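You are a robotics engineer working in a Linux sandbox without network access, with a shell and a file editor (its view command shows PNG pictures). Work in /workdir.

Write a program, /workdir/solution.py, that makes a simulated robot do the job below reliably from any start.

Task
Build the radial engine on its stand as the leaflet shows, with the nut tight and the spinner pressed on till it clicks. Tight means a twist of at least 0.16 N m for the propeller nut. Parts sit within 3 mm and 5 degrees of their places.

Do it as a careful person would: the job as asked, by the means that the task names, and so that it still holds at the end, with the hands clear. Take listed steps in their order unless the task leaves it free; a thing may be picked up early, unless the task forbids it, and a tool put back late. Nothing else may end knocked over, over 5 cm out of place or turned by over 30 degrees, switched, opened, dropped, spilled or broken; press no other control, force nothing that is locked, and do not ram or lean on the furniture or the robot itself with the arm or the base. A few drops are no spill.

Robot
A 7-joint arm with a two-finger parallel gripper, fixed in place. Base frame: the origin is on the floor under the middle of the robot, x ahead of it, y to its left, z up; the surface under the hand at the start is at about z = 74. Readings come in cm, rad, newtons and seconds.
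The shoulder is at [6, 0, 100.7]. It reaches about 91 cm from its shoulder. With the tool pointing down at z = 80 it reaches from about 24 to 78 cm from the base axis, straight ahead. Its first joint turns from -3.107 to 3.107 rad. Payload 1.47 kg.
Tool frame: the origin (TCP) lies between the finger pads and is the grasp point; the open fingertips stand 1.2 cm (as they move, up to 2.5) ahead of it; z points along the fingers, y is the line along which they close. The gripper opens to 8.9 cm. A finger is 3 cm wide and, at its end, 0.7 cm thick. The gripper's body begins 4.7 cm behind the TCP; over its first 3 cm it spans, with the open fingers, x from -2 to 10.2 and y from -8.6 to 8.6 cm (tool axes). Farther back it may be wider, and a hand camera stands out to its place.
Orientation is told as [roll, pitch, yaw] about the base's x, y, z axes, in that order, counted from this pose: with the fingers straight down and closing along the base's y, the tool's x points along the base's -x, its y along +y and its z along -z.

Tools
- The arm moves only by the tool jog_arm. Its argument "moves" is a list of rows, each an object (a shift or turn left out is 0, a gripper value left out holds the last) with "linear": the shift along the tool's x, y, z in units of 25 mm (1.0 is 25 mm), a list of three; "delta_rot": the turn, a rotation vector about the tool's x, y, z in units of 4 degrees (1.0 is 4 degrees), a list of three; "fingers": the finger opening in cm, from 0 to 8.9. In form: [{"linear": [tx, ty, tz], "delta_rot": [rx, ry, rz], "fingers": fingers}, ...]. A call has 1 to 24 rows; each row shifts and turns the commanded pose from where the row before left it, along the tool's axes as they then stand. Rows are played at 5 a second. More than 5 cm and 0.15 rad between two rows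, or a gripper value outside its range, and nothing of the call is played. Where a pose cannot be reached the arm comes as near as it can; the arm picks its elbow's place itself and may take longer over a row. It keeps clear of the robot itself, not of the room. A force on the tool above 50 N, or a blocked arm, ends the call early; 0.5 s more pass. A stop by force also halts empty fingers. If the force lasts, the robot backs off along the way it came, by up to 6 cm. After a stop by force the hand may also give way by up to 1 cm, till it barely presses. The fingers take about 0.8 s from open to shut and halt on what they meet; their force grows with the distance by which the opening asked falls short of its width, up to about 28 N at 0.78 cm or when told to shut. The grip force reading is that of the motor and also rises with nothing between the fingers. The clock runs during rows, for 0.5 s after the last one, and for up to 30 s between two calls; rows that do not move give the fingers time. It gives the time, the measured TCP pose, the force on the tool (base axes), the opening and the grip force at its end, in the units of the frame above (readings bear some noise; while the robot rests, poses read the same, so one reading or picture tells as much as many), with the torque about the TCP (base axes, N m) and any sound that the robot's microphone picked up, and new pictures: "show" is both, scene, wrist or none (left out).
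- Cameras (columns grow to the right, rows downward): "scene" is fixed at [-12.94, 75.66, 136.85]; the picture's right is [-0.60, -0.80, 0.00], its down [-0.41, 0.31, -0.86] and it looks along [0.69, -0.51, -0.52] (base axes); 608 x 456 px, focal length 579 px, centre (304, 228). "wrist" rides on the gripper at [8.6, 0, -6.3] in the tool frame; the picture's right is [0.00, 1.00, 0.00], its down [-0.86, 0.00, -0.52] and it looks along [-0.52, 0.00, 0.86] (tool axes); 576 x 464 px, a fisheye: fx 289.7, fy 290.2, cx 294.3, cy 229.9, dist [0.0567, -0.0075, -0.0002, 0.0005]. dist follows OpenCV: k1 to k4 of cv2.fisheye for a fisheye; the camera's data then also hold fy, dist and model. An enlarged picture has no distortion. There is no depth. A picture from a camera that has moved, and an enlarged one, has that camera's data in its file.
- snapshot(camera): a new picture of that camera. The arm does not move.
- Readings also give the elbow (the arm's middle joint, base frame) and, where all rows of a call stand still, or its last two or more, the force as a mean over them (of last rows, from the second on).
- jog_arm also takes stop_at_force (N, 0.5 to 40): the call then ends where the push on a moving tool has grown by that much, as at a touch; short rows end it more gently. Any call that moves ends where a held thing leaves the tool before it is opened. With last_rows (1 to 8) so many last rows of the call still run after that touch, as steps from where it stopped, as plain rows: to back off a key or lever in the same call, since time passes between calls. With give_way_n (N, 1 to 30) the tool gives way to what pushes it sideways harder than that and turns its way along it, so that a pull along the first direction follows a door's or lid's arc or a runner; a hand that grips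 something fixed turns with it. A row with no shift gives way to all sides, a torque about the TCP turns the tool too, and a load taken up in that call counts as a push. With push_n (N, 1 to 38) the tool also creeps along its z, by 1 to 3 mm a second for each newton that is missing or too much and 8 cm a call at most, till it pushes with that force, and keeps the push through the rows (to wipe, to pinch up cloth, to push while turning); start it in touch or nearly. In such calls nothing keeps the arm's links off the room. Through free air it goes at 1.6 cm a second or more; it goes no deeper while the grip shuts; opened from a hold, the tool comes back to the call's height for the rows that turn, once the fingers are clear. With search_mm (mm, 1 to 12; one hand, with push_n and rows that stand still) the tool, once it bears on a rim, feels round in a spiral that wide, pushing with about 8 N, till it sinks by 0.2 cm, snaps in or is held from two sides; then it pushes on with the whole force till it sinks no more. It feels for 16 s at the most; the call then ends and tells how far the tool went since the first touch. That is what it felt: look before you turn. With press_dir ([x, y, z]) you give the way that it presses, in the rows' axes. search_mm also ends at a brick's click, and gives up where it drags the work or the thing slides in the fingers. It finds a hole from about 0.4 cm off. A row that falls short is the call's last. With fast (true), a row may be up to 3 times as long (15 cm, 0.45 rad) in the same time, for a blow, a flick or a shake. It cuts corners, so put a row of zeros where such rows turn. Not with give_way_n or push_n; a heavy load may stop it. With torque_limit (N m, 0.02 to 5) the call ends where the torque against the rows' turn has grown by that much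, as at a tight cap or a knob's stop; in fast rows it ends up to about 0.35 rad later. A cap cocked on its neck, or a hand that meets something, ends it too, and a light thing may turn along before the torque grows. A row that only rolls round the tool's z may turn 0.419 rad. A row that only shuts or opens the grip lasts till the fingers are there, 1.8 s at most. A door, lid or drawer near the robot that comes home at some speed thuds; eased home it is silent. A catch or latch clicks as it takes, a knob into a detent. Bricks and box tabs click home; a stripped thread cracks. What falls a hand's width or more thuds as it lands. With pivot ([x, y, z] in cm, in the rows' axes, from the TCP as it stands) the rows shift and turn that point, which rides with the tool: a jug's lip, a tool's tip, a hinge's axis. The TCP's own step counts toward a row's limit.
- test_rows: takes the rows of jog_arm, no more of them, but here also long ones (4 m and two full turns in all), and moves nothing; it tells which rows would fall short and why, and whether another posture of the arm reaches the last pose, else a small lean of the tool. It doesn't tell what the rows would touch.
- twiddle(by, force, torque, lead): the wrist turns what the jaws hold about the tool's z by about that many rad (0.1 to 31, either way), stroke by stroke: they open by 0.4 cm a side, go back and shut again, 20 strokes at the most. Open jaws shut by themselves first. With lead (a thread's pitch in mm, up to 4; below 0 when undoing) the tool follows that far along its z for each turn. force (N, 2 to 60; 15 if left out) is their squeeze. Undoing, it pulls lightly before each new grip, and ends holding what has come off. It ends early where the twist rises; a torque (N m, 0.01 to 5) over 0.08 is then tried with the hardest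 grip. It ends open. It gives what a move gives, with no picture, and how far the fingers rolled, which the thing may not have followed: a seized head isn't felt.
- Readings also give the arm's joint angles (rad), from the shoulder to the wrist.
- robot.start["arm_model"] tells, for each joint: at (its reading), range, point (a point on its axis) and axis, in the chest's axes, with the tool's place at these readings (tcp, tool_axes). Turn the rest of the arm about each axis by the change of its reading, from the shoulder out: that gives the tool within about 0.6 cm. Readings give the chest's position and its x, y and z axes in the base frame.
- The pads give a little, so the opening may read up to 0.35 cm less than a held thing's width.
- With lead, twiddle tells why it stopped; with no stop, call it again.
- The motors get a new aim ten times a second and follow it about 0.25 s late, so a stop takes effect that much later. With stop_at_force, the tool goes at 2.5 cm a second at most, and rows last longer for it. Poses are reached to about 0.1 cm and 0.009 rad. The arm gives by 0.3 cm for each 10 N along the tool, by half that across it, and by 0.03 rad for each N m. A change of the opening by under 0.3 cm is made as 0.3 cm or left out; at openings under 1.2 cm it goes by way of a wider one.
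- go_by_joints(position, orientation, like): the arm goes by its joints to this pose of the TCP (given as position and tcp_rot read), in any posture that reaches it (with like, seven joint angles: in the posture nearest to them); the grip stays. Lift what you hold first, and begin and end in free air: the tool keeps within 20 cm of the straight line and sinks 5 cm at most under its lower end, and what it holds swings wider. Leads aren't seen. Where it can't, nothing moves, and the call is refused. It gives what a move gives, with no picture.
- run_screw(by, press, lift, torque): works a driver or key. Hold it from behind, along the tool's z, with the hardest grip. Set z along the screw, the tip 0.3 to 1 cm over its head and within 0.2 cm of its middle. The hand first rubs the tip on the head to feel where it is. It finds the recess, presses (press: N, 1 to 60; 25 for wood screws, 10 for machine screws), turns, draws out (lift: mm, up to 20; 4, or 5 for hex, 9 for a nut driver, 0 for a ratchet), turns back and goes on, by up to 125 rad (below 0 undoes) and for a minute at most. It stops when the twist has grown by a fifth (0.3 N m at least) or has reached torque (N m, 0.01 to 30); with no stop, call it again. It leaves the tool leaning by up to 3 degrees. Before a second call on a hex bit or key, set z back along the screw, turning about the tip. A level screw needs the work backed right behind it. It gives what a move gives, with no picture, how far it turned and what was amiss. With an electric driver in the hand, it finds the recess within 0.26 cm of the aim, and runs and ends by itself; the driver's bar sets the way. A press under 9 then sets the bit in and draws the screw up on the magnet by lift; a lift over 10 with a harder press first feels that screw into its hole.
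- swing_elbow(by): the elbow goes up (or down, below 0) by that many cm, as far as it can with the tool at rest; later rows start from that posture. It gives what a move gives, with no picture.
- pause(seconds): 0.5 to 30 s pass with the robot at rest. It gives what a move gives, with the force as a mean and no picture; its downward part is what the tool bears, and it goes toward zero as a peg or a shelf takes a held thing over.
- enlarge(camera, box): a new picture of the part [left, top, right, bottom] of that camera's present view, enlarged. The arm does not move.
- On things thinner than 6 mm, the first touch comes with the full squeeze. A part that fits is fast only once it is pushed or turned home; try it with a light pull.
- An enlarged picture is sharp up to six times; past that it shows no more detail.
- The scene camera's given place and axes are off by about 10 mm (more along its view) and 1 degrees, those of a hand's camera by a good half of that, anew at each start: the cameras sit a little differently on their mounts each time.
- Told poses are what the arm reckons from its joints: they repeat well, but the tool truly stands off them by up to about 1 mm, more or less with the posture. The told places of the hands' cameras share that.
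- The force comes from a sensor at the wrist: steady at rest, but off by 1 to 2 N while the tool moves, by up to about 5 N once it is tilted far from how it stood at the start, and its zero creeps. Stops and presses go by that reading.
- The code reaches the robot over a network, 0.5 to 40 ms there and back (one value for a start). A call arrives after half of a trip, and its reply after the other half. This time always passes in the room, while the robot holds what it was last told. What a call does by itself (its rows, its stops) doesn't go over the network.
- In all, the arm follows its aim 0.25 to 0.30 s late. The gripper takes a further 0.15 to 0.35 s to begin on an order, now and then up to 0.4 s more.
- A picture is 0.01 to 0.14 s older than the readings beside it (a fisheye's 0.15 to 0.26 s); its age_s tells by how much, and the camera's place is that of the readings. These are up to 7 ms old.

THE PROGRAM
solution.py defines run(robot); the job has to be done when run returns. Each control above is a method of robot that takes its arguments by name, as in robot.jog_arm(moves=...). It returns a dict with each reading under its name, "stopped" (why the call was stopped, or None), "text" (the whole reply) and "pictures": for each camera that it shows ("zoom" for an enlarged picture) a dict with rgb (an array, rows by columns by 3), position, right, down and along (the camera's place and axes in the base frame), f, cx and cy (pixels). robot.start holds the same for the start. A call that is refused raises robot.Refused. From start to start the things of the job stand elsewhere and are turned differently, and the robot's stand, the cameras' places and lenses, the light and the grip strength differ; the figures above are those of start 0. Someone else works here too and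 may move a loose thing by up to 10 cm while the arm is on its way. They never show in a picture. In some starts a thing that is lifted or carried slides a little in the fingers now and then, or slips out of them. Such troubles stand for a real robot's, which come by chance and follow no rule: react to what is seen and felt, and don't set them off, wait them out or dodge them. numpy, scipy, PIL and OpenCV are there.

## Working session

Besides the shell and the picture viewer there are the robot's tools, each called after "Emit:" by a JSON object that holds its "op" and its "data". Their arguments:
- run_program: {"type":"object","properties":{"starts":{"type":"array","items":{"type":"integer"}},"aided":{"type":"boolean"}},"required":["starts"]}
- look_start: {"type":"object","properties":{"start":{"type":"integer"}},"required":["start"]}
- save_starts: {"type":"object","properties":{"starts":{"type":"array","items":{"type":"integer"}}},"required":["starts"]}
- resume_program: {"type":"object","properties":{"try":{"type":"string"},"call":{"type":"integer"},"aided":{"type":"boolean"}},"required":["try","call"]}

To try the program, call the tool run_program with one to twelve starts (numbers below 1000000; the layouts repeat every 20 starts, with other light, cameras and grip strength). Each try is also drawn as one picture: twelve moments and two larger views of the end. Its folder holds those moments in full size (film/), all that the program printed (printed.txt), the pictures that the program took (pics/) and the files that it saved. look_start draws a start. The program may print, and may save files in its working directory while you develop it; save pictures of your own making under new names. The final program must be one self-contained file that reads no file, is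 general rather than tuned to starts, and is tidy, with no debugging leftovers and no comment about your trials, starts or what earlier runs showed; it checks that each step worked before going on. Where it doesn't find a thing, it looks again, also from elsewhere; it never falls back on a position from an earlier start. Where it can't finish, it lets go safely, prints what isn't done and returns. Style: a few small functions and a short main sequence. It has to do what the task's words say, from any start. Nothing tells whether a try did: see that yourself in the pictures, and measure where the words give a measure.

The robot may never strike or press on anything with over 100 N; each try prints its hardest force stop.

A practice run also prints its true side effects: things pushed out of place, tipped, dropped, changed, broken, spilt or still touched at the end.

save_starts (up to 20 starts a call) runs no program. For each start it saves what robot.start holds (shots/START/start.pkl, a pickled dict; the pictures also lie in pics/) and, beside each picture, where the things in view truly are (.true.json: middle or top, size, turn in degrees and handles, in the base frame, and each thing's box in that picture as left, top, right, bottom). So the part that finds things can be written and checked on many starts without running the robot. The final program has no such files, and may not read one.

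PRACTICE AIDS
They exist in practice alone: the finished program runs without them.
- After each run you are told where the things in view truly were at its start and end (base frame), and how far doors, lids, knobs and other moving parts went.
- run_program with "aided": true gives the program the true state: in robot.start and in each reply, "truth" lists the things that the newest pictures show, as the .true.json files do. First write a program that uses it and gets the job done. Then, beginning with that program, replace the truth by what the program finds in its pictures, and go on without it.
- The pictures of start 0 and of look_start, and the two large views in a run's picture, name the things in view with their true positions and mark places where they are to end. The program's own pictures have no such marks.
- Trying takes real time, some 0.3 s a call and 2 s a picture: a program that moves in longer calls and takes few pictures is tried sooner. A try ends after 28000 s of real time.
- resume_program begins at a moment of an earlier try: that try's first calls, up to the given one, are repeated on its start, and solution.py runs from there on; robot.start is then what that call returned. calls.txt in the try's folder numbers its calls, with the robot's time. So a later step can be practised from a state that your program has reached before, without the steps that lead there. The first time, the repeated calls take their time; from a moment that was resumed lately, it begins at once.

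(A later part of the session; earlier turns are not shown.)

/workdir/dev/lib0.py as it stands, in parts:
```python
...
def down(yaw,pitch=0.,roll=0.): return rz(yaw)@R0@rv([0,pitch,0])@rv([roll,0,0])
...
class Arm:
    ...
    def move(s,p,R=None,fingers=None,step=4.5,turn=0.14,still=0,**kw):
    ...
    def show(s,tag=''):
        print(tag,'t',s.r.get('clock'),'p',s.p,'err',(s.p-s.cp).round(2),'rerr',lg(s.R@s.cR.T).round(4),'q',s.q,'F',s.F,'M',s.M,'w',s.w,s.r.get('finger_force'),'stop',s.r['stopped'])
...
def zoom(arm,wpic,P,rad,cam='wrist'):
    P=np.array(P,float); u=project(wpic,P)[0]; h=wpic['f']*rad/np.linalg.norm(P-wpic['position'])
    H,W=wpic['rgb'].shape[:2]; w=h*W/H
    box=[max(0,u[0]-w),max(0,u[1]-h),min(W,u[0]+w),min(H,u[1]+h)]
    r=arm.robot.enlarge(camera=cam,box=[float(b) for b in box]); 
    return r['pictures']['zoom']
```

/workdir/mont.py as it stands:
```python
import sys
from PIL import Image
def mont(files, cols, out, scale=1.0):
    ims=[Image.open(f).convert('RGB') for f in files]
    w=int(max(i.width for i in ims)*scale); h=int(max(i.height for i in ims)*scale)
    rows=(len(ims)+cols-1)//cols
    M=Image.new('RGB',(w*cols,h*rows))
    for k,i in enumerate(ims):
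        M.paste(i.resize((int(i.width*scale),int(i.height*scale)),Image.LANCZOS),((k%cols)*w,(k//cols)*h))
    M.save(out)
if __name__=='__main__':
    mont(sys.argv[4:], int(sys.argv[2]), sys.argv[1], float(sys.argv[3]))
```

Emit:
{"op": "run_program", "data": {"starts": [0], "aided": true}}

```text
start 0: the program ran to its end; ended at 22 s after 28 calls; force stops 0; side effects: none; picture: runs/003_start0/film.png
truly, at the start (base frame, cm): exhaust ring middle [55.4, 3.5, 74.7], turned -147.0 degrees; cam gear middle [39.0, -16.2, 75.7], turned -39.0 degrees; nose case middle [40.3, -3.1, 75.5], turned 31.0 degrees; ignition ring middle [65.3, -12.5, 74.5], turned -83.0 degrees; drive washer middle [57.9, -17.6, 74.5], turned 101.0 degrees; two-blade propeller middle [54.7, 44.9, 74.6], turned -74.0 degrees; pressure washer middle [53.4, -19.2, 74.4], turned -92.0 degrees; engine cylinder middle [40.9, 7.2, 75.2], turned 14.0 degrees; engine cylinder middle [64.9, 22.6, 75.2], turned -51.0 degrees; engine cylinder middle [42.8, 31.7, 75.2], turned -49.0 degrees; engine cylinder middle [39.2, 44.2, 75.2], turned -80.0 degrees; engine cylinder middle [64.0, 31.5, 75.2], turned -120.0 degrees; engine cylinder middle [54.8, 62.3, 75.2], turned 178.0 degrees; engine cylinder middle [62.8, 46.5, 75.2], turned 94.0 degrees; propeller nut middle [46.6, -14.4, 74.5], turned -58.0 degrees; spinner middle [40.5, 21.8, 75.4], turned -78.0 degrees
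truly, at the end (base frame, cm): exhaust ring middle [55.4, 3.5, 74.7], turned -147.0 degrees; cam gear middle [39.0, -16.2, 75.7], turned -39.0 degrees; nose case middle [40.3, -3.1, 75.5], turned 31.0 degrees; ignition ring middle [65.3, -12.5, 74.5], turned -83.0 degrees; drive washer middle [57.9, -17.6, 74.5], turned 101.0 degrees; two-blade propeller middle [54.7, 44.9, 74.6], turned -74.0 degrees; pressure washer middle [53.4, -19.2, 74.4], turned -92.0 degrees; engine cylinder middle [40.9, 7.2, 75.2], turned 14.0 degrees; engine cylinder middle [64.9, 22.6, 75.2], turned -51.0 degrees; engine cylinder middle [42.8, 31.7, 75.2], turned -49.0 degrees; engine cylinder middle [39.2, 44.2, 75.2], turned -80.0 degrees; engine cylinder middle [64.0, 31.5, 75.2], turned -120.0 degrees; engine cylinder middle [54.8, 62.3, 75.2], turned 178.0 degrees; engine cylinder middle [62.8, 46.5, 75.2], turned 94.0 degrees; propeller nut middle [46.6, -14.4, 74.5], turned -58.0 degrees; spinner middle [40.5, 21.8, 75.4], turned -78.0 degrees
-0.494  1.663  1.925  0.527  1.215 -0.175] F [ 0.3 -0.2 -0.1] M [0.02 0.04 0.  ] w 8.88 0.1 stop None
y t 13.9 p [43.74 16.42 93.98] err [-0.   -0.07 -0.02] rerr [ 0.0028 -0.0046  0.0002] q [-0.948 -0.553  1.213  2.271  0.572  1.147 -0.206] F [-0.2  0.4 -0.1] M [-0.07  0.    0.  ] w 8.88 0.1 stop None
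{'position': array([ 52.28,  17.87, 100.33]), 'right': array([ 0.1588, -0.9873, -0.0025]), 'down': array([-0.8475, -0.1376,  0.5126]), 'along': array([-0.5064, -0.0792, -0.8586]), 'f': 897.2, 'cx': 285.2, 'cy': 858.2, 'age_s': 0.251}
{'position': array([ 52.28,  17.88, 100.33]), 'right': array([ 0.159 , -0.9873, -0.0024]), 'down': array([-0.8473, -0.1377,  0.5129]), 'along': array([-0.5066, -0.0795, -0.8584]), 'f': 2096.3, 'cx': 283.6, 'cy': 1548.0, 'age_s': 0.238}
y t 17.5 p [52.25 17.8  93.96] err [ 0.01 -0.05 -0.04] rerr [-0.0011  0.0026 -0.003 ] q [-1.522 -0.929  1.482  1.911  0.932  1.44   1.667] F [-0.1  0.3  0.1] M [-0.05 -0.03  0.01] w 8.88 0.1 stop None
y t 19.1 p [54.05 20.08 92.12] err [ 0.06  0.02 -0.01] rerr [-0.0028 -0.0051  0.0009] q [-1.983 -1.19   1.724  1.129  0.682  1.976  2.187] F [-0.3 -0.5 -0.7] M [ 0.01 -0.01  0.01] w 8.88 0.1 stop None
{'position': array([ 51.9 ,  17.33, 102.18]), 'right': array([-0.7832,  0.6217, -0.0043]), 'down': array([ 0.6209,  0.782 , -0.054 ]), 'along': array([-0.0302, -0.045 , -0.9985]), 'f': 539.9, 'cx': 283.7, 'cy': 233.9, 'age_s': 0.249}
{'position': array([ 51.92,  17.29, 102.15]), 'right': array([-0.7828,  0.6222, -0.0043]), 'down': array([ 0.6215,  0.7815, -0.054 ]), 'along': array([-0.0302, -0.045 , -0.9985]), 'f': 1725.9, 'cx': 276.6, 'cy': 123.2, 'age_s': 0.246}
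y t 20.7 p [52.29 17.81 93.98] err [ 0.05 -0.04 -0.02] rerr [ 0.007   0.0008 -0.001 ] q [-1.527 -0.963  1.461  1.911  0.969  1.47   1.944] F [-0.3  0.5  0.1] M [-0.09 -0.05  0.  ] w 8.88 0.1 stop None
y t 22.4 p [50.5  15.53 96.14] err [ 0.02 -0.11  0.01] rerr [ 0.0016 -0.0012 -0.003 ] q [-1.194 -0.826  1.173  2.405  1.431  1.206  1.541] F [ 0.3  0.  -0.3] M [0.01 0.01 0.02] w 8.88 0.0 stop None
{'position': array([43.9 ,  7.25, 96.44]), 'right': array([-0.7815,  0.6239,  0.0014]), 'down': array([0.2582, 0.3212, 0.9111]), 'along': array([ 0.5681,  0.7124, -0.4121]), 'f': 444.9, 'cx': 285.0, 'cy': 533.1, 'age_s': 0.224}
{'position': array([43.9 ,  7.25, 96.44]), 'right': array([-0.7815,  0.6239,  0.0013]), 'down': array([0.2581, 0.3214, 0.9111]), 'along': array([ 0.5681,  0.7124, -0.4122]), 'f': 1847.0, 'cx': 277.9, 'cy': 641.8, 'age_s': 0.244}
```

```bash
cd /workdir; d=$(ls -d runs/* | tail -1); echo $d; cat $d/printed.txt; cat $d/calls.txt | cut -c1-200; ls $d/pics
```

```text
runs/003_start0
[52.23627792 17.85077059 76.        ]
m1 t 2.0 p [ 40.03  10.05 104.95] err [ 0.03  0.05 -0.05] rerr [-0.0056 -0.0006 -0.005 ] q [-1.18  -1.011  0.913  2.147  0.74   1.714  1.801] F [ 0.  -0.1  0.1] M [0. 0. 0.] w 8.88 0.1 stop None
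clock: 2.0
position: [40.03, 10.05, 104.95]
tcp_rot: [-0.004, 0.004, 0.895]
force: [0.0, -0.1, 0.1]
moment: [0.0, 0.0, 0.0]
grip_width: 8.88
finger_force: 0.1
joint angles: [-1.18, -1.011, 0.913, 2.147, 0.74, 1.714, 1.801]
elbow: [1.01, 22.91, 119.01]
joints allow a turn about the tool's z of: [1.745, 0.0]
chest position: [-0.01, 0.0, 100.69]
chest axes: [[1.0, 0.0, 0.0], [0.0, 1.0, 0.0], [0.0, 0.0, 1.0]] 0.43001413345336914
y t 3.3 p [52.32 17.73 95.98] err [ 0.08 -0.12 -0.02] rerr [-0.0027  0.0047  0.001 ] q [-1.534 -0.967  1.424  1.869  0.949  1.524  1.95 ] F [ 0.2  0.1 -0.1] M [-0.03  0.    0.01] w 8.88 0.1 stop None
{'position': array([ 47.02,  11.09, 102.32]), 'right': array([-0.7836,  0.6212,  0.0029]), 'down': array([0.5343, 0.6716, 0.5133]), 'along': array([ 0.3169,  0.4038, -0.8582]), 'f': 743.5, 'cx': 285.5, 'cy': 445.8, 'age_s': 0.246}
pic 1.143958330154419
y t 5.5 p [52.25 17.79 95.96] err [ 0.01 -0.06 -0.04] rerr [-0.0017  0.0036  0.    ] q [-1.499 -0.766  1.52   1.895  0.784  1.375  0.949] F [-0.5  0.6 -0.2] M [-0.09 -0.07  0.01] w 8.88 0.1 stop None
{'position': array([ 55.92,  10.04, 102.24]), 'right': array([-0.9094, -0.4159,  0.0025]), 'down': array([-0.3545,  0.7782,  0.5184]), 'along': array([-0.2175,  0.4705, -0.8552]), 'f': 742.2, 'cx': 286.3, 'cy': 446.0, 'age_s': 0.228}
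pic 1.3053288459777832
y t 8.2 p [52.25 17.82 96.01] err [ 0.01 -0.03  0.01] rerr [ 0.0015  0.0033 -0.0008] q [-1.503 -0.489  1.672  1.922  0.522  1.218 -0.171] F [-0.1  0.  -0.1] M [-0.01 -0.02  0.  ] w 8.88 0.0 stop None
{'position': array([ 60.83,  19.22, 102.27]), 'right': array([ 0.1548, -0.9879, -0.0025]), 'down': array([-0.8438, -0.1335,  0.5197]), 'along': array([-0.5138, -0.0784, -0.8543]), 'f': 743.9, 'cx': 284.6, 'cy': 446.2, 'age_s': 0.242}
pic 1.0487568378448486
y t 10.6 p [52.27 17.78 96.02] err [ 0.03 -0.07  0.02] rerr [0.0053 0.0009 0.0032] q [-1.607 -0.269  1.874  1.944  0.29   1.131 -1.21 ] F [ 0.   0.1 -0.4] M [-0.03 -0.01 -0.01] w 8.88 0.0 stop None
{'position': array([ 54.15,  26.24, 102.36]), 'right': array([ 0.978 , -0.2089, -0.0017]), 'down': array([-0.1785, -0.8404,  0.5117]), 'along': array([-0.1083, -0.5001, -0.8592]), 'f': 746.5, 'cx': 290.3, 'cy': 442.7, 'age_s': 0.257}
pic 1.059347152709961
y t 13.0 p [52.3  17.77 96.01] err [ 0.06 -0.08  0.01] rerr [ 0.0003 -0.002  -0.0018] q [-1.496 -0.494  1.663  1.925  0.527  1.215 -0.175] F [ 0.3 -0.2 -0.1] M [0.02 0.04 0.  ] w 8.88 0.1 stop None
y t 13.9 p [43.74 16.42 93.98] err [-0.   -0.07 -0.02] rerr [ 0.0028 -0.0046  0.0002] q [-0.948 -0.553  1.213  2.271  0.572  1.147 -0.206] F [-0.2  0.4 -0.1] M [-0.07  0.    0.  ] w 8.88 0.1 stop None
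{'position': array([ 52.28,  17.87, 100.33]), 'right': array([ 0.1588, -0.9873, -0.0025]), 'down': array([-0.8475, -0.1376,  0.5126]), 'along': array([-0.5064, -0.0792, -0.8586]), 'f': 897.2, 'cx': 285.2, 'cy': 858.2, 'age_s': 0.251}
{'position': array([ 52.28,  17.88, 100.33]), 'right': array([ 0.159 , -0.9873, -0.0024]), 'down': array([-0.8473, -0.1377,  0.5129]), 'along': array([-0.5066, -0.0795, -0.8584]), 'f': 2096.3, 'cx': 283.6, 'cy': 1548.0, 'age_s': 0.238}
y t 17.5 p [52.25 17.8  93.96] err [ 0.01 -0.05 -0.04] rerr [-0.0011  0.0026 -0.003 ] q [-1.522 -0.929  1.482  1.911  0.932  1.44   1.667] F [-0.1  0.3  0.1] M [-0.05 -0.03  0.01] w 8.88 0.1 stop None
y t 19.1 p [54.05 20.08 92.12] err [ 0.06  0.02 -0.01] rerr [-0.0028 -0.0051  0.0009] q [-1.983 -1.19   1.724  1.129  0.682  1.976  2.187] F [-0.3 -0.5 -0.7] M [ 0.01 -0.01  0.01] w 8.88 0.1 stop None
{'position': array([ 51.9 ,  17.33, 102.18]), 'right': array([-0.7832,  0.6217, -0.0043]), 'down': array([ 0.6209,  0.782 , -0.054 ]), 'along': array([-0.0302, -0.045 , -0.9985]), 'f': 539.9, 'cx': 283.7, 'cy': 233.9, 'age_s': 0.249}
{'position': array([ 51.92,  17.29, 102.15]), 'right': array([-0.7828,  0.6222, -0.0043]), 'down': array([ 0.6215,  0.7815, -0.054 ]), 'along': array([-0.0302, -0.045 , -0.9985]), 'f': 1725.9, 'cx': 276.6, 'cy': 123.2, 'age_s': 0.246}
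y t 20.7 p [52.29 17.81 93.98] err [ 0.05 -0.04 -0.02] rerr [ 0.007   0.0008 -0.001 ] q [-1.527 -0.963  1.461  1.911  0.969  1.47   1.944] F [-0.3  0.5  0.1] M [-0.09 -0.05  0.  ] w 8.88 0.1 stop None
y t 22.4 p [50.5  15.53 96.14] err [ 0.02 -0.11  0.01] rerr [ 0.0016 -0.0012 -0.003 ] q [-1.194 -0.826  1.173  2.405  1.431  1.206  1.541] F [ 0.3  0.  -0.3] M [0.01 0.01 0.02] w 8.88 0.0 stop None
{'position': array([43.9 ,  7.25, 96.44]), 'right': array([-0.7815,  0.6239,  0.0014]), 'down': array([0.2582, 0.3212, 0.9111]), 'along': array([ 0.5681,  0.7124, -0.4121]), 'f': 444.9, 'cx': 285.0, 'cy': 533.1, 'age_s': 0.224}
{'position': array([43.9 ,  7.25, 96.44]), 'right': array([-0.7815,  0.6239,  0.0013]), 'down': array([0.2581, 0.3214, 0.9111]), 'along': array([ 0.5681,  0.7124, -0.4122]), 'f': 1847.0, 'cx': 277.9, 'cy': 641.8, 'age_s': 0.244}
1 2.0 s jog_arm
2 3.3 s jog_arm
3 3.3 s snapshot
4 3.3 s enlarge
5 5.5 s jog_arm
6 5.5 s snapshot
7 5.5 s enlarge
8 8.2 s jog_arm
9 8.2 s snapshot
10 8.2 s enlarge
11 10.6 s jog_arm
12 10.6 s snapshot
13 10.6 s enlarge
14 13.0 s jog_arm
15 13.9 s jog_arm
16 13.9 s snapshot
17 13.9 s enlarge
18 14.0 s enlarge
19 17.5 s jog_arm
20 19.1 s jog_arm
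21 19.1 s snapshot
22 19.1 s enlarge
23 19.1 s enlarge
24 20.7 s jog_arm
25 22.4 s jog_arm
26 22.4 s snapshot
27 22.4 s enlarge
28 22.4 s enlarge
000_scene.json
000_scene.png
000_wrist.json
000_wrist.png
003_wrist.json
003_wrist.png
004_zoom.json
004_zoom.png
007_wrist.json
007_wrist.png
008_zoom.json
008_zoom.png
010_wrist.json
010_wrist.png
011_zoom.json
011_zoom.png
014_wrist.json
014_wrist.png
015_zoom.json
015_zoom.png
018_wrist.json
018_wrist.png
019_zoom.json
019_zoom.png
020_zoom.json
020_zoom.png
024_wrist.json
024_wrist.png
025_zoom.json
025_zoom.png
026_zoom.json
026_zoom.png
029_wrist.json
029_wrist.png
030_zoom.json
030_zoom.png
031_zoom.json
031_zoom.png
```

```bash
cd /workdir; d=runs/003_start0/pics; python3 mont.py v/a.png 3 1 $d/003_wrist.png $d/0{04,08,11,19,20,25,26,30,31}_zoom.png $d/024_wrist.png $d/029_wrist.png
```

```text
(no output)
```

View /workdir/v/a.png

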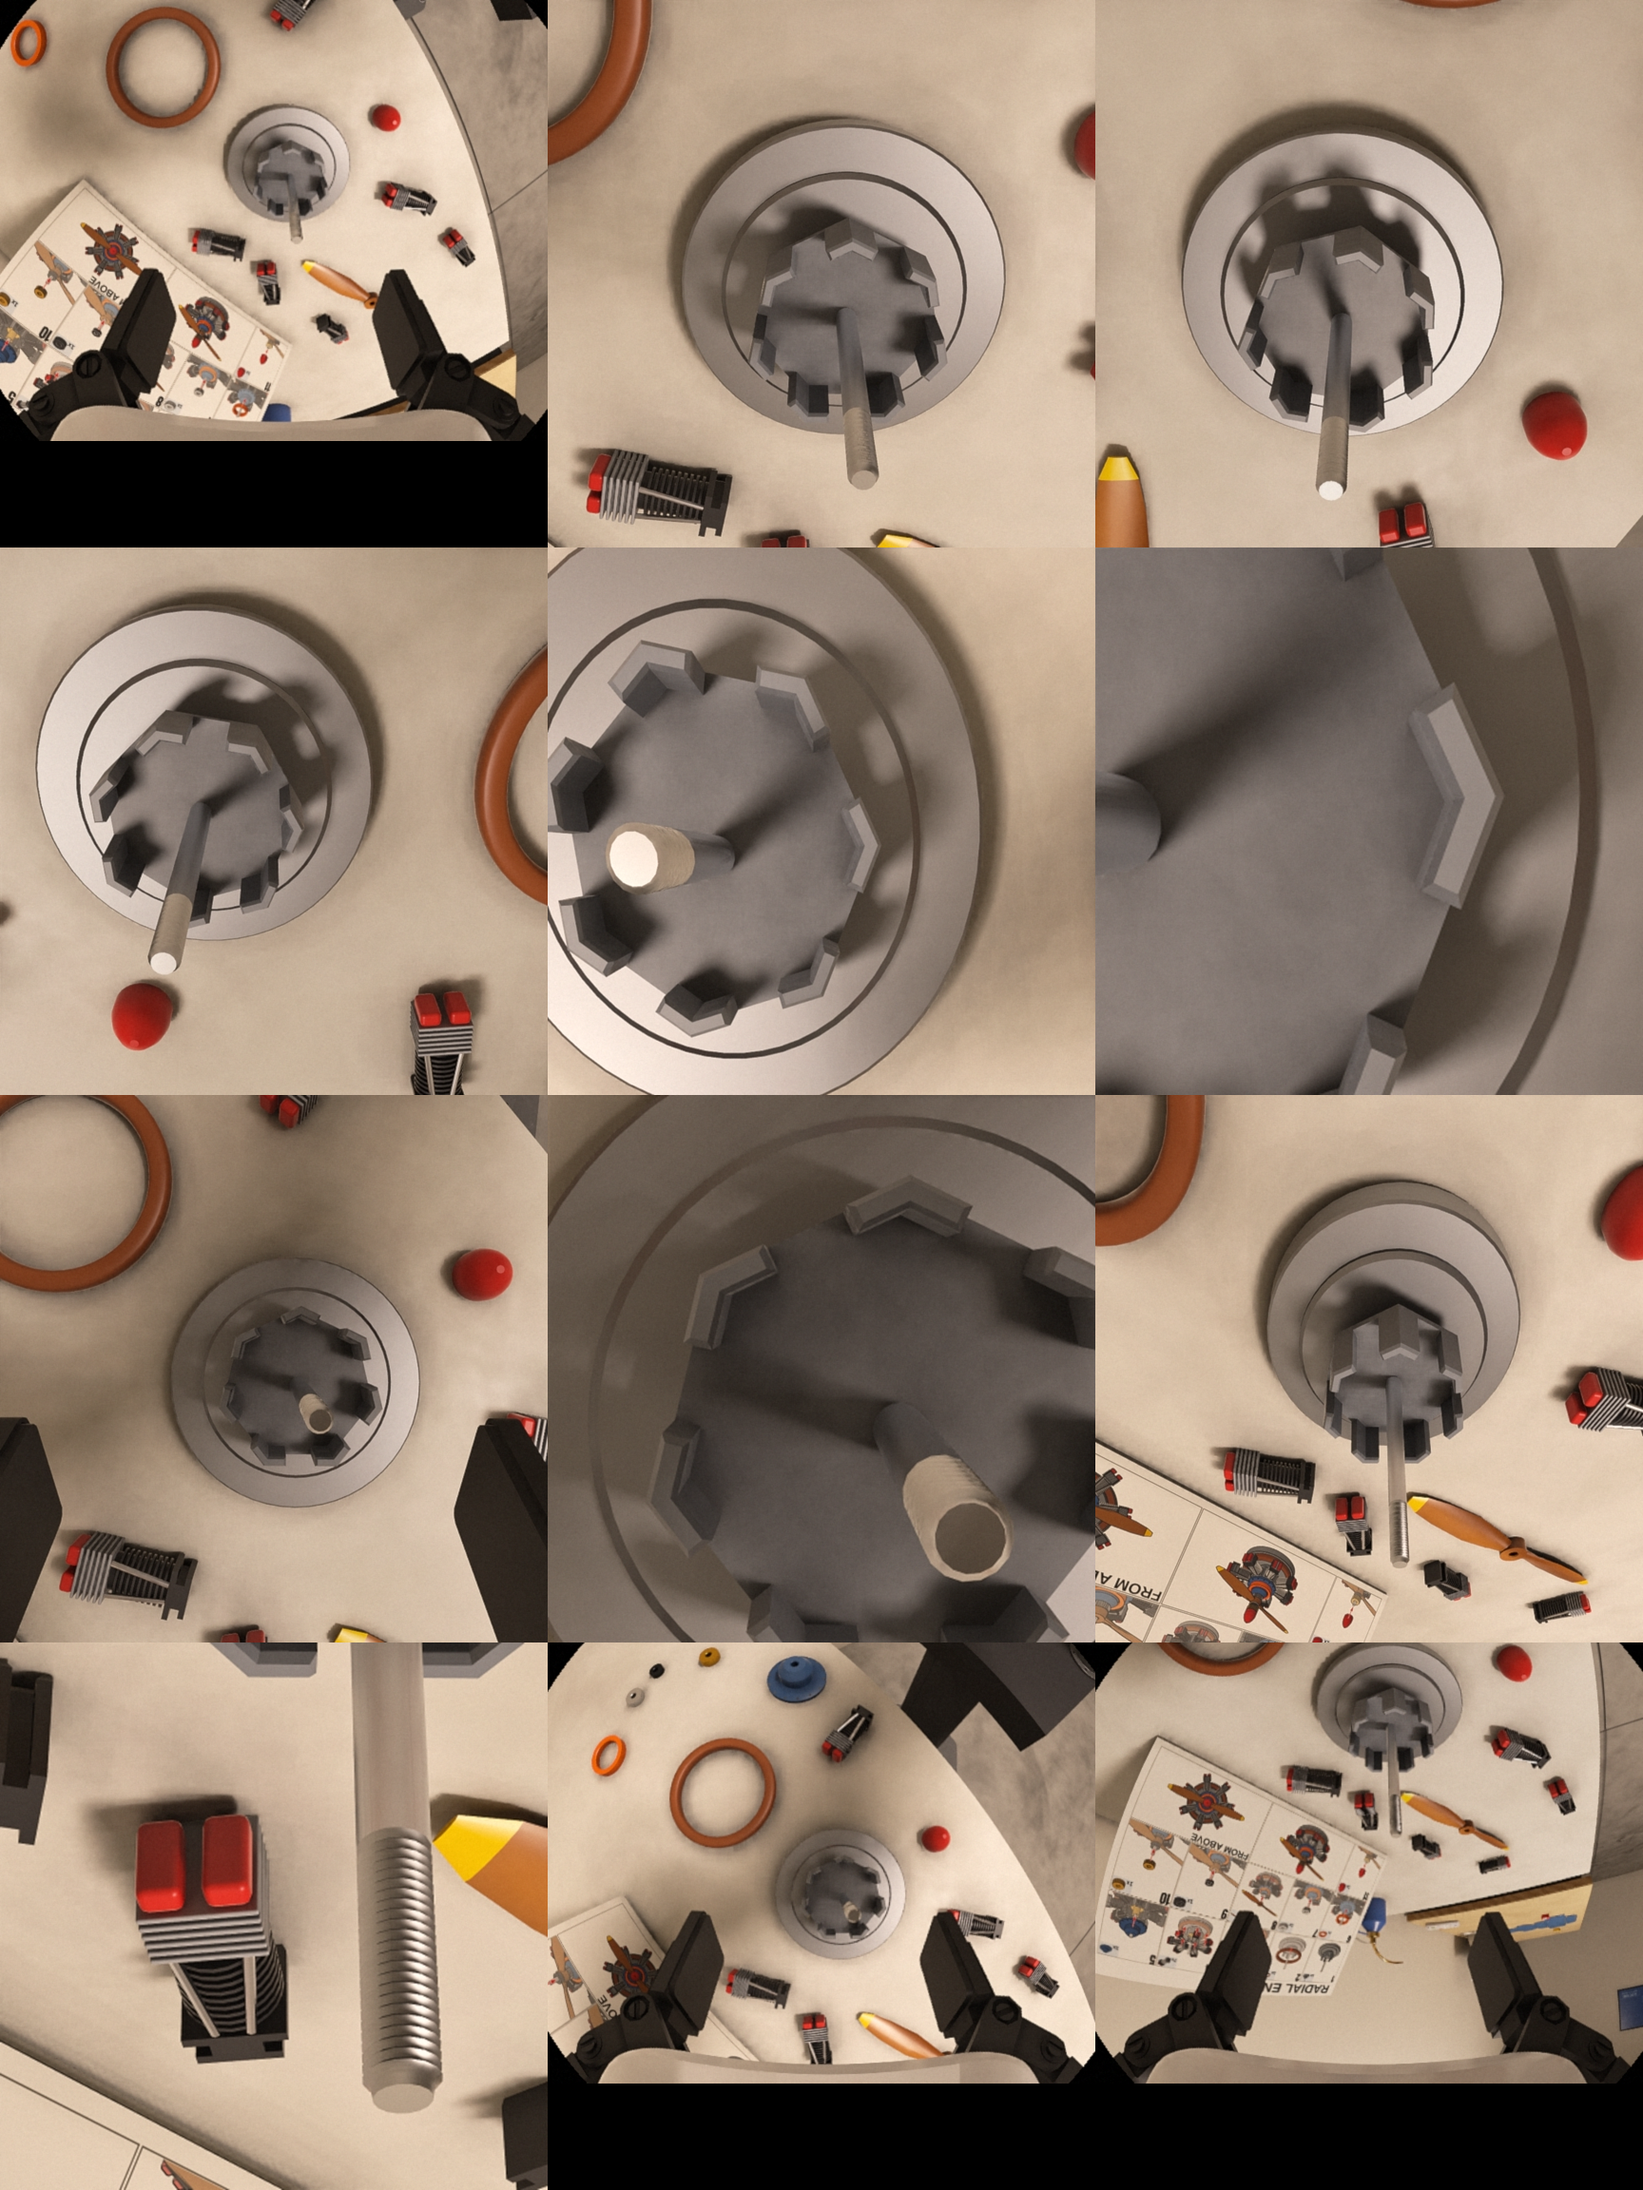

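```bash
cd /workdir; cat > dev/e2.py <<'EOF'
CAM=np.array([8.6,0,-6.3])
def run(robot):
    a=Arm(robot); T=robot.start['truth']
    def thing(n,k=0): return [t for t in T if t['name']==n][k]
    def look(P,rads):
        w=robot.snapshot(camera='wrist')['pictures']['wrist']
        for Pi,r in zip(P,rads):
            z=zoom(a,w,Pi,r)
        return w
    a.move([40,0,100],down(1.2)); a.move([40,0,100],down(3.0))
    for n,k,rad in [('cam gear',0,2.6),('propeller nut',0,1.9),('pressure washer',0,1.7),('drive washer',0,1.9),('ignition ring',0,3.3),('nose case',0,4.2),('exhaust ring',0,7),('engine cylinder',0,3.6),('spinner',0,2.2),('engine cylinder',2,3.6),('two-blade propeller',0,3)]:
        t=thing(n,k); P=np.array(t['centre']); print(n)
        yaw=np.arctan2(P[1],P[0]-6)+np.pi
        if n in('spinner',): 
            a.move([a.cp[0],a.cp[1],96]); a.move([P[0],P[1],96]); yaw=4.7
        if n=='ignition ring': yaw=1.57
        if n=='exhaust ring': yaw=1.57
        for dy,pitch,el,dist in [(0,0.3,90,15),(0,-0.2,35,16)]:
            if n=='engine cylinder' and k==0: yaw=np.radians(14+90) if el<90 else np.radians(14+180)
            if n=='engine cylinder' and k==2: yaw=np.radians(-49+360) if el<90 else np.radians(-49+180)
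            R=down(yaw+dy,pitch)
            hx=R[:,0].copy(); hx[2]=0; hx/=np.linalg.norm(hx)
            c=P+dist*(np.cos(np.radians(el))*hx+np.sin(np.radians(el))*np.array([0,0,1]))
            p=c-R@CAM
            p[2]=max(p[2],80.5)
            a.move([a.cp[0],a.cp[1],92]); a.move([p[0],p[1],92],R); a.move(p,R,still=3); a.show()
            look([P],[rad])
EOF
cat dev/lib0.py dev/e2.py > solution.py
```

```text
(no output)
```

Emit:
{"op": "run_program", "data": {"starts": [0], "aided": true}}

```text
start 0: the program ran to its end; ended at 128 s after 114 calls; force stops 0; side effects: none; picture: runs/004_start0/film.png
truly, at the start (base frame, cm): exhaust ring middle [55.4, 3.5, 74.7], turned -147.0 degrees; cam gear middle [39.0, -16.2, 75.7], turned -39.0 degrees; nose case middle [40.3, -3.1, 75.5], turned 31.0 degrees; ignition ring middle [65.3, -12.5, 74.5], turned -83.0 degrees; drive washer middle [57.9, -17.6, 74.5], turned 101.0 degrees; two-blade propeller middle [54.7, 44.9, 74.6], turned -74.0 degrees; pressure washer middle [53.4, -19.2, 74.4], turned -92.0 degrees; engine cylinder middle [40.9, 7.2, 75.2], turned 14.0 degrees; engine cylinder middle [64.9, 22.6, 75.2], turned -51.0 degrees; engine cylinder middle [42.8, 31.7, 75.2], turned -49.0 degrees; engine cylinder middle [39.2, 44.2, 75.2], turned -80.0 degrees; engine cylinder middle [64.0, 31.5, 75.2], turned -120.0 degrees; engine cylinder middle [54.8, 62.3, 75.2], turned 178.0 degrees; engine cylinder middle [62.8, 46.5, 75.2], turned 94.0 degrees; propeller nut middle [46.6, -14.4, 74.5], turned -58.0 degrees; spinner middle [40.5, 21.8, 75.4], turned -78.0 degrees
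truly, at the end (base frame, cm): exhaust ring middle [55.4, 3.5, 74.7], turned -147.0 degrees; cam gear middle [39.0, -16.2, 75.7], turned -39.0 degrees; nose case middle [40.3, -3.1, 75.5], turned 31.0 degrees; ignition ring middle [65.3, -12.5, 74.5], turned -83.0 degrees; drive washer middle [57.9, -17.6, 74.5], turned 101.0 degrees; two-blade propeller middle [54.7, 44.9, 74.6], turned -74.0 degrees; pressure washer middle [53.4, -19.2, 74.4], turned -92.0 degrees; engine cylinder middle [40.9, 7.2, 75.2], turned 14.0 degrees; engine cylinder middle [64.9, 22.6, 75.2], turned -51.0 degrees; engine cylinder middle [42.8, 31.7, 75.2], turned -49.0 degrees; engine cylinder middle [39.2, 44.2, 75.2], turned -80.0 degrees; engine cylinder middle [64.0, 31.5, 75.2], turned -120.0 degrees; engine cylinder middle [54.8, 62.3, 75.2], turned 178.0 degrees; engine cylinder middle [62.8, 46.5, 75.2], turned 94.0 degrees; propeller nut middle [47.3, -23.4, 74.5], turned -74.0 degrees; spinner middle [40.5, 21.8, 75.4], turned -78.0 degrees
case
 t 57.8 p [34.05 -2.53 81.89] err [ 0.08 -0.   -0.05] rerr [ 0.0017 -0.0022  0.0001] q [-0.033 -0.552 -0.129  3.143 -0.194  0.25   0.117] F [-0.3 -0.1  0. ] M [ 0.01 -0.03  0.  ] w 8.88 0.0 stop None
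 t 62.1 p [43.7  -3.46 80.42] err [-0.01 -0.05 -0.08] rerr [ 0.0001  0.001  -0.0025] q [ 0.082  0.126 -0.173  2.384  0.03   0.836 -0.021] F [-0.1  0.   0. ] M [0. 0. 0.] w 8.88 0.1 stop None
exhaust ring
 t 68.0 p [55.45  9.76 81.08] err [ 0.04 -0.09 -0.06] rerr [ 0.002  -0.0038 -0.0018] q [ 0.297  0.391  0.     2.005 -0.379  0.869  2.136] F [0.  0.6 0.4] M [-0.06  0.01  0.01] w 8.88 0.0 stop None
 t 73.8 p [5.545e+01 1.000e-02 8.046e+01] err [ 0.05 -0.06 -0.04] rerr [-0.003   0.002   0.0014] q [-0.009  0.337 -0.058  2.117  0.326  0.731  1.258] F [-0.1  0.4 -0.3] M [-0.05 -0.01  0.01] w 8.88 0.1 stop None
engine cylinder
 t 80.1 p [34.77  5.62 81.61] err [ 0.04 -0.04 -0.03] rerr [-0.0032 -0.0029 -0.0049] q [ 2.410e-01 -4.680e-01 -9.600e-02  3.107e+00 -1.010e-01  2.010e-01
  3.000e-03] F [0.1 0.2 0.1] M [-0.03  0.03 -0.01] w 8.88 0.0 stop None
 t 86.0 p [41.77  3.85 80.42] err [ 0.04 -0.03 -0.08] rerr [-0.0049 -0.0012 -0.0001] q [-0.031 -0.019  0.063  2.594  0.328  0.635  1.086] F [ 0.  -0.1  0.3] M [0. 0. 0.] w 8.88 0.0 stop None
spinner
 t 97.6 p [40.49 15.38 81.75] err [ 0.07 -0.07 -0.09] rerr [-0.003   0.     -0.0028] q [ 0.497 -0.065 -0.166  2.635  0.548  0.532 -1.695] F [-0.1  0.3  0.2] M [-0.05 -0.02  0.  ] w 8.88 0.0 stop None
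 t 101.9 p [40.6  25.18 80.37] err [ 0.06 -0.05 -0.13] rerr [-0.004   0.002  -0.0022] q [ 0.506  0.225  0.187  2.262 -0.271  0.813 -0.663] F [-0.2  0.  -0.1] M [ 0.   -0.03  0.  ] w 8.88 0.1 stop None
engine cylinder
 t 109.0 p [38.7  36.44 81.47] err [ 0.07 -0.06 -0.17] rerr [-0.0019  0.0022  0.0007] q [ 0.77   0.342  0.185  2.073 -0.473  0.862  2.135] F [-0.1  0.   0.1] M [-0.01 -0.01  0.01] w 8.88 0.1 stop None
 t 117.1 p [40.65 34.2  80.33] err [ 0.1  -0.09 -0.17] rerr [-0.0048  0.001   0.0014] q [ 0.52   0.346  0.337  2.126 -0.456  0.771 -1.103] F [ 0.2  0.  -0.1] M [-0.01  0.02  0.01] w 8.88 0.0 stop None
two-blade propeller
 t 122.9 p [50.11 40.56 80.82] err [ 0.08 -0.03 -0.22] rerr [-0.0021 -0.0006  0.0032] q [ 0.574  0.485  0.168  1.993 -0.19   0.375  0.129] F [-0.3  0.2  0.5] M [-0.04 -0.03 -0.01] w 8.88 0.0 stop None
 t 127.6 p [56.71 46.61 80.32] err [-0.51 -0.61 -0.18] rerr [ 0.0643 -0.0753  0.0044] q [ 0.677  1.145  0.176  0.726 -0.164  1.384  0.049] F [-0.2 -0.3  0.1] M [ 0.04 -0.03  0.  ] w 8.88 0.0 stop None
```

```bash
cd /workdir; d=$(ls -d runs/* | tail -1); echo $d; ls $d/pics/*zoom.png | wc -l;  python3 mont.py v/a.png 4 0.8 $(ls $d/pics/*zoom.png | head -12); python3 mont.py v/b.png 4 0.8 $(ls $d/pics/*zoom.png | tail -n +13)
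```

```text
runs/004_start0
22
```

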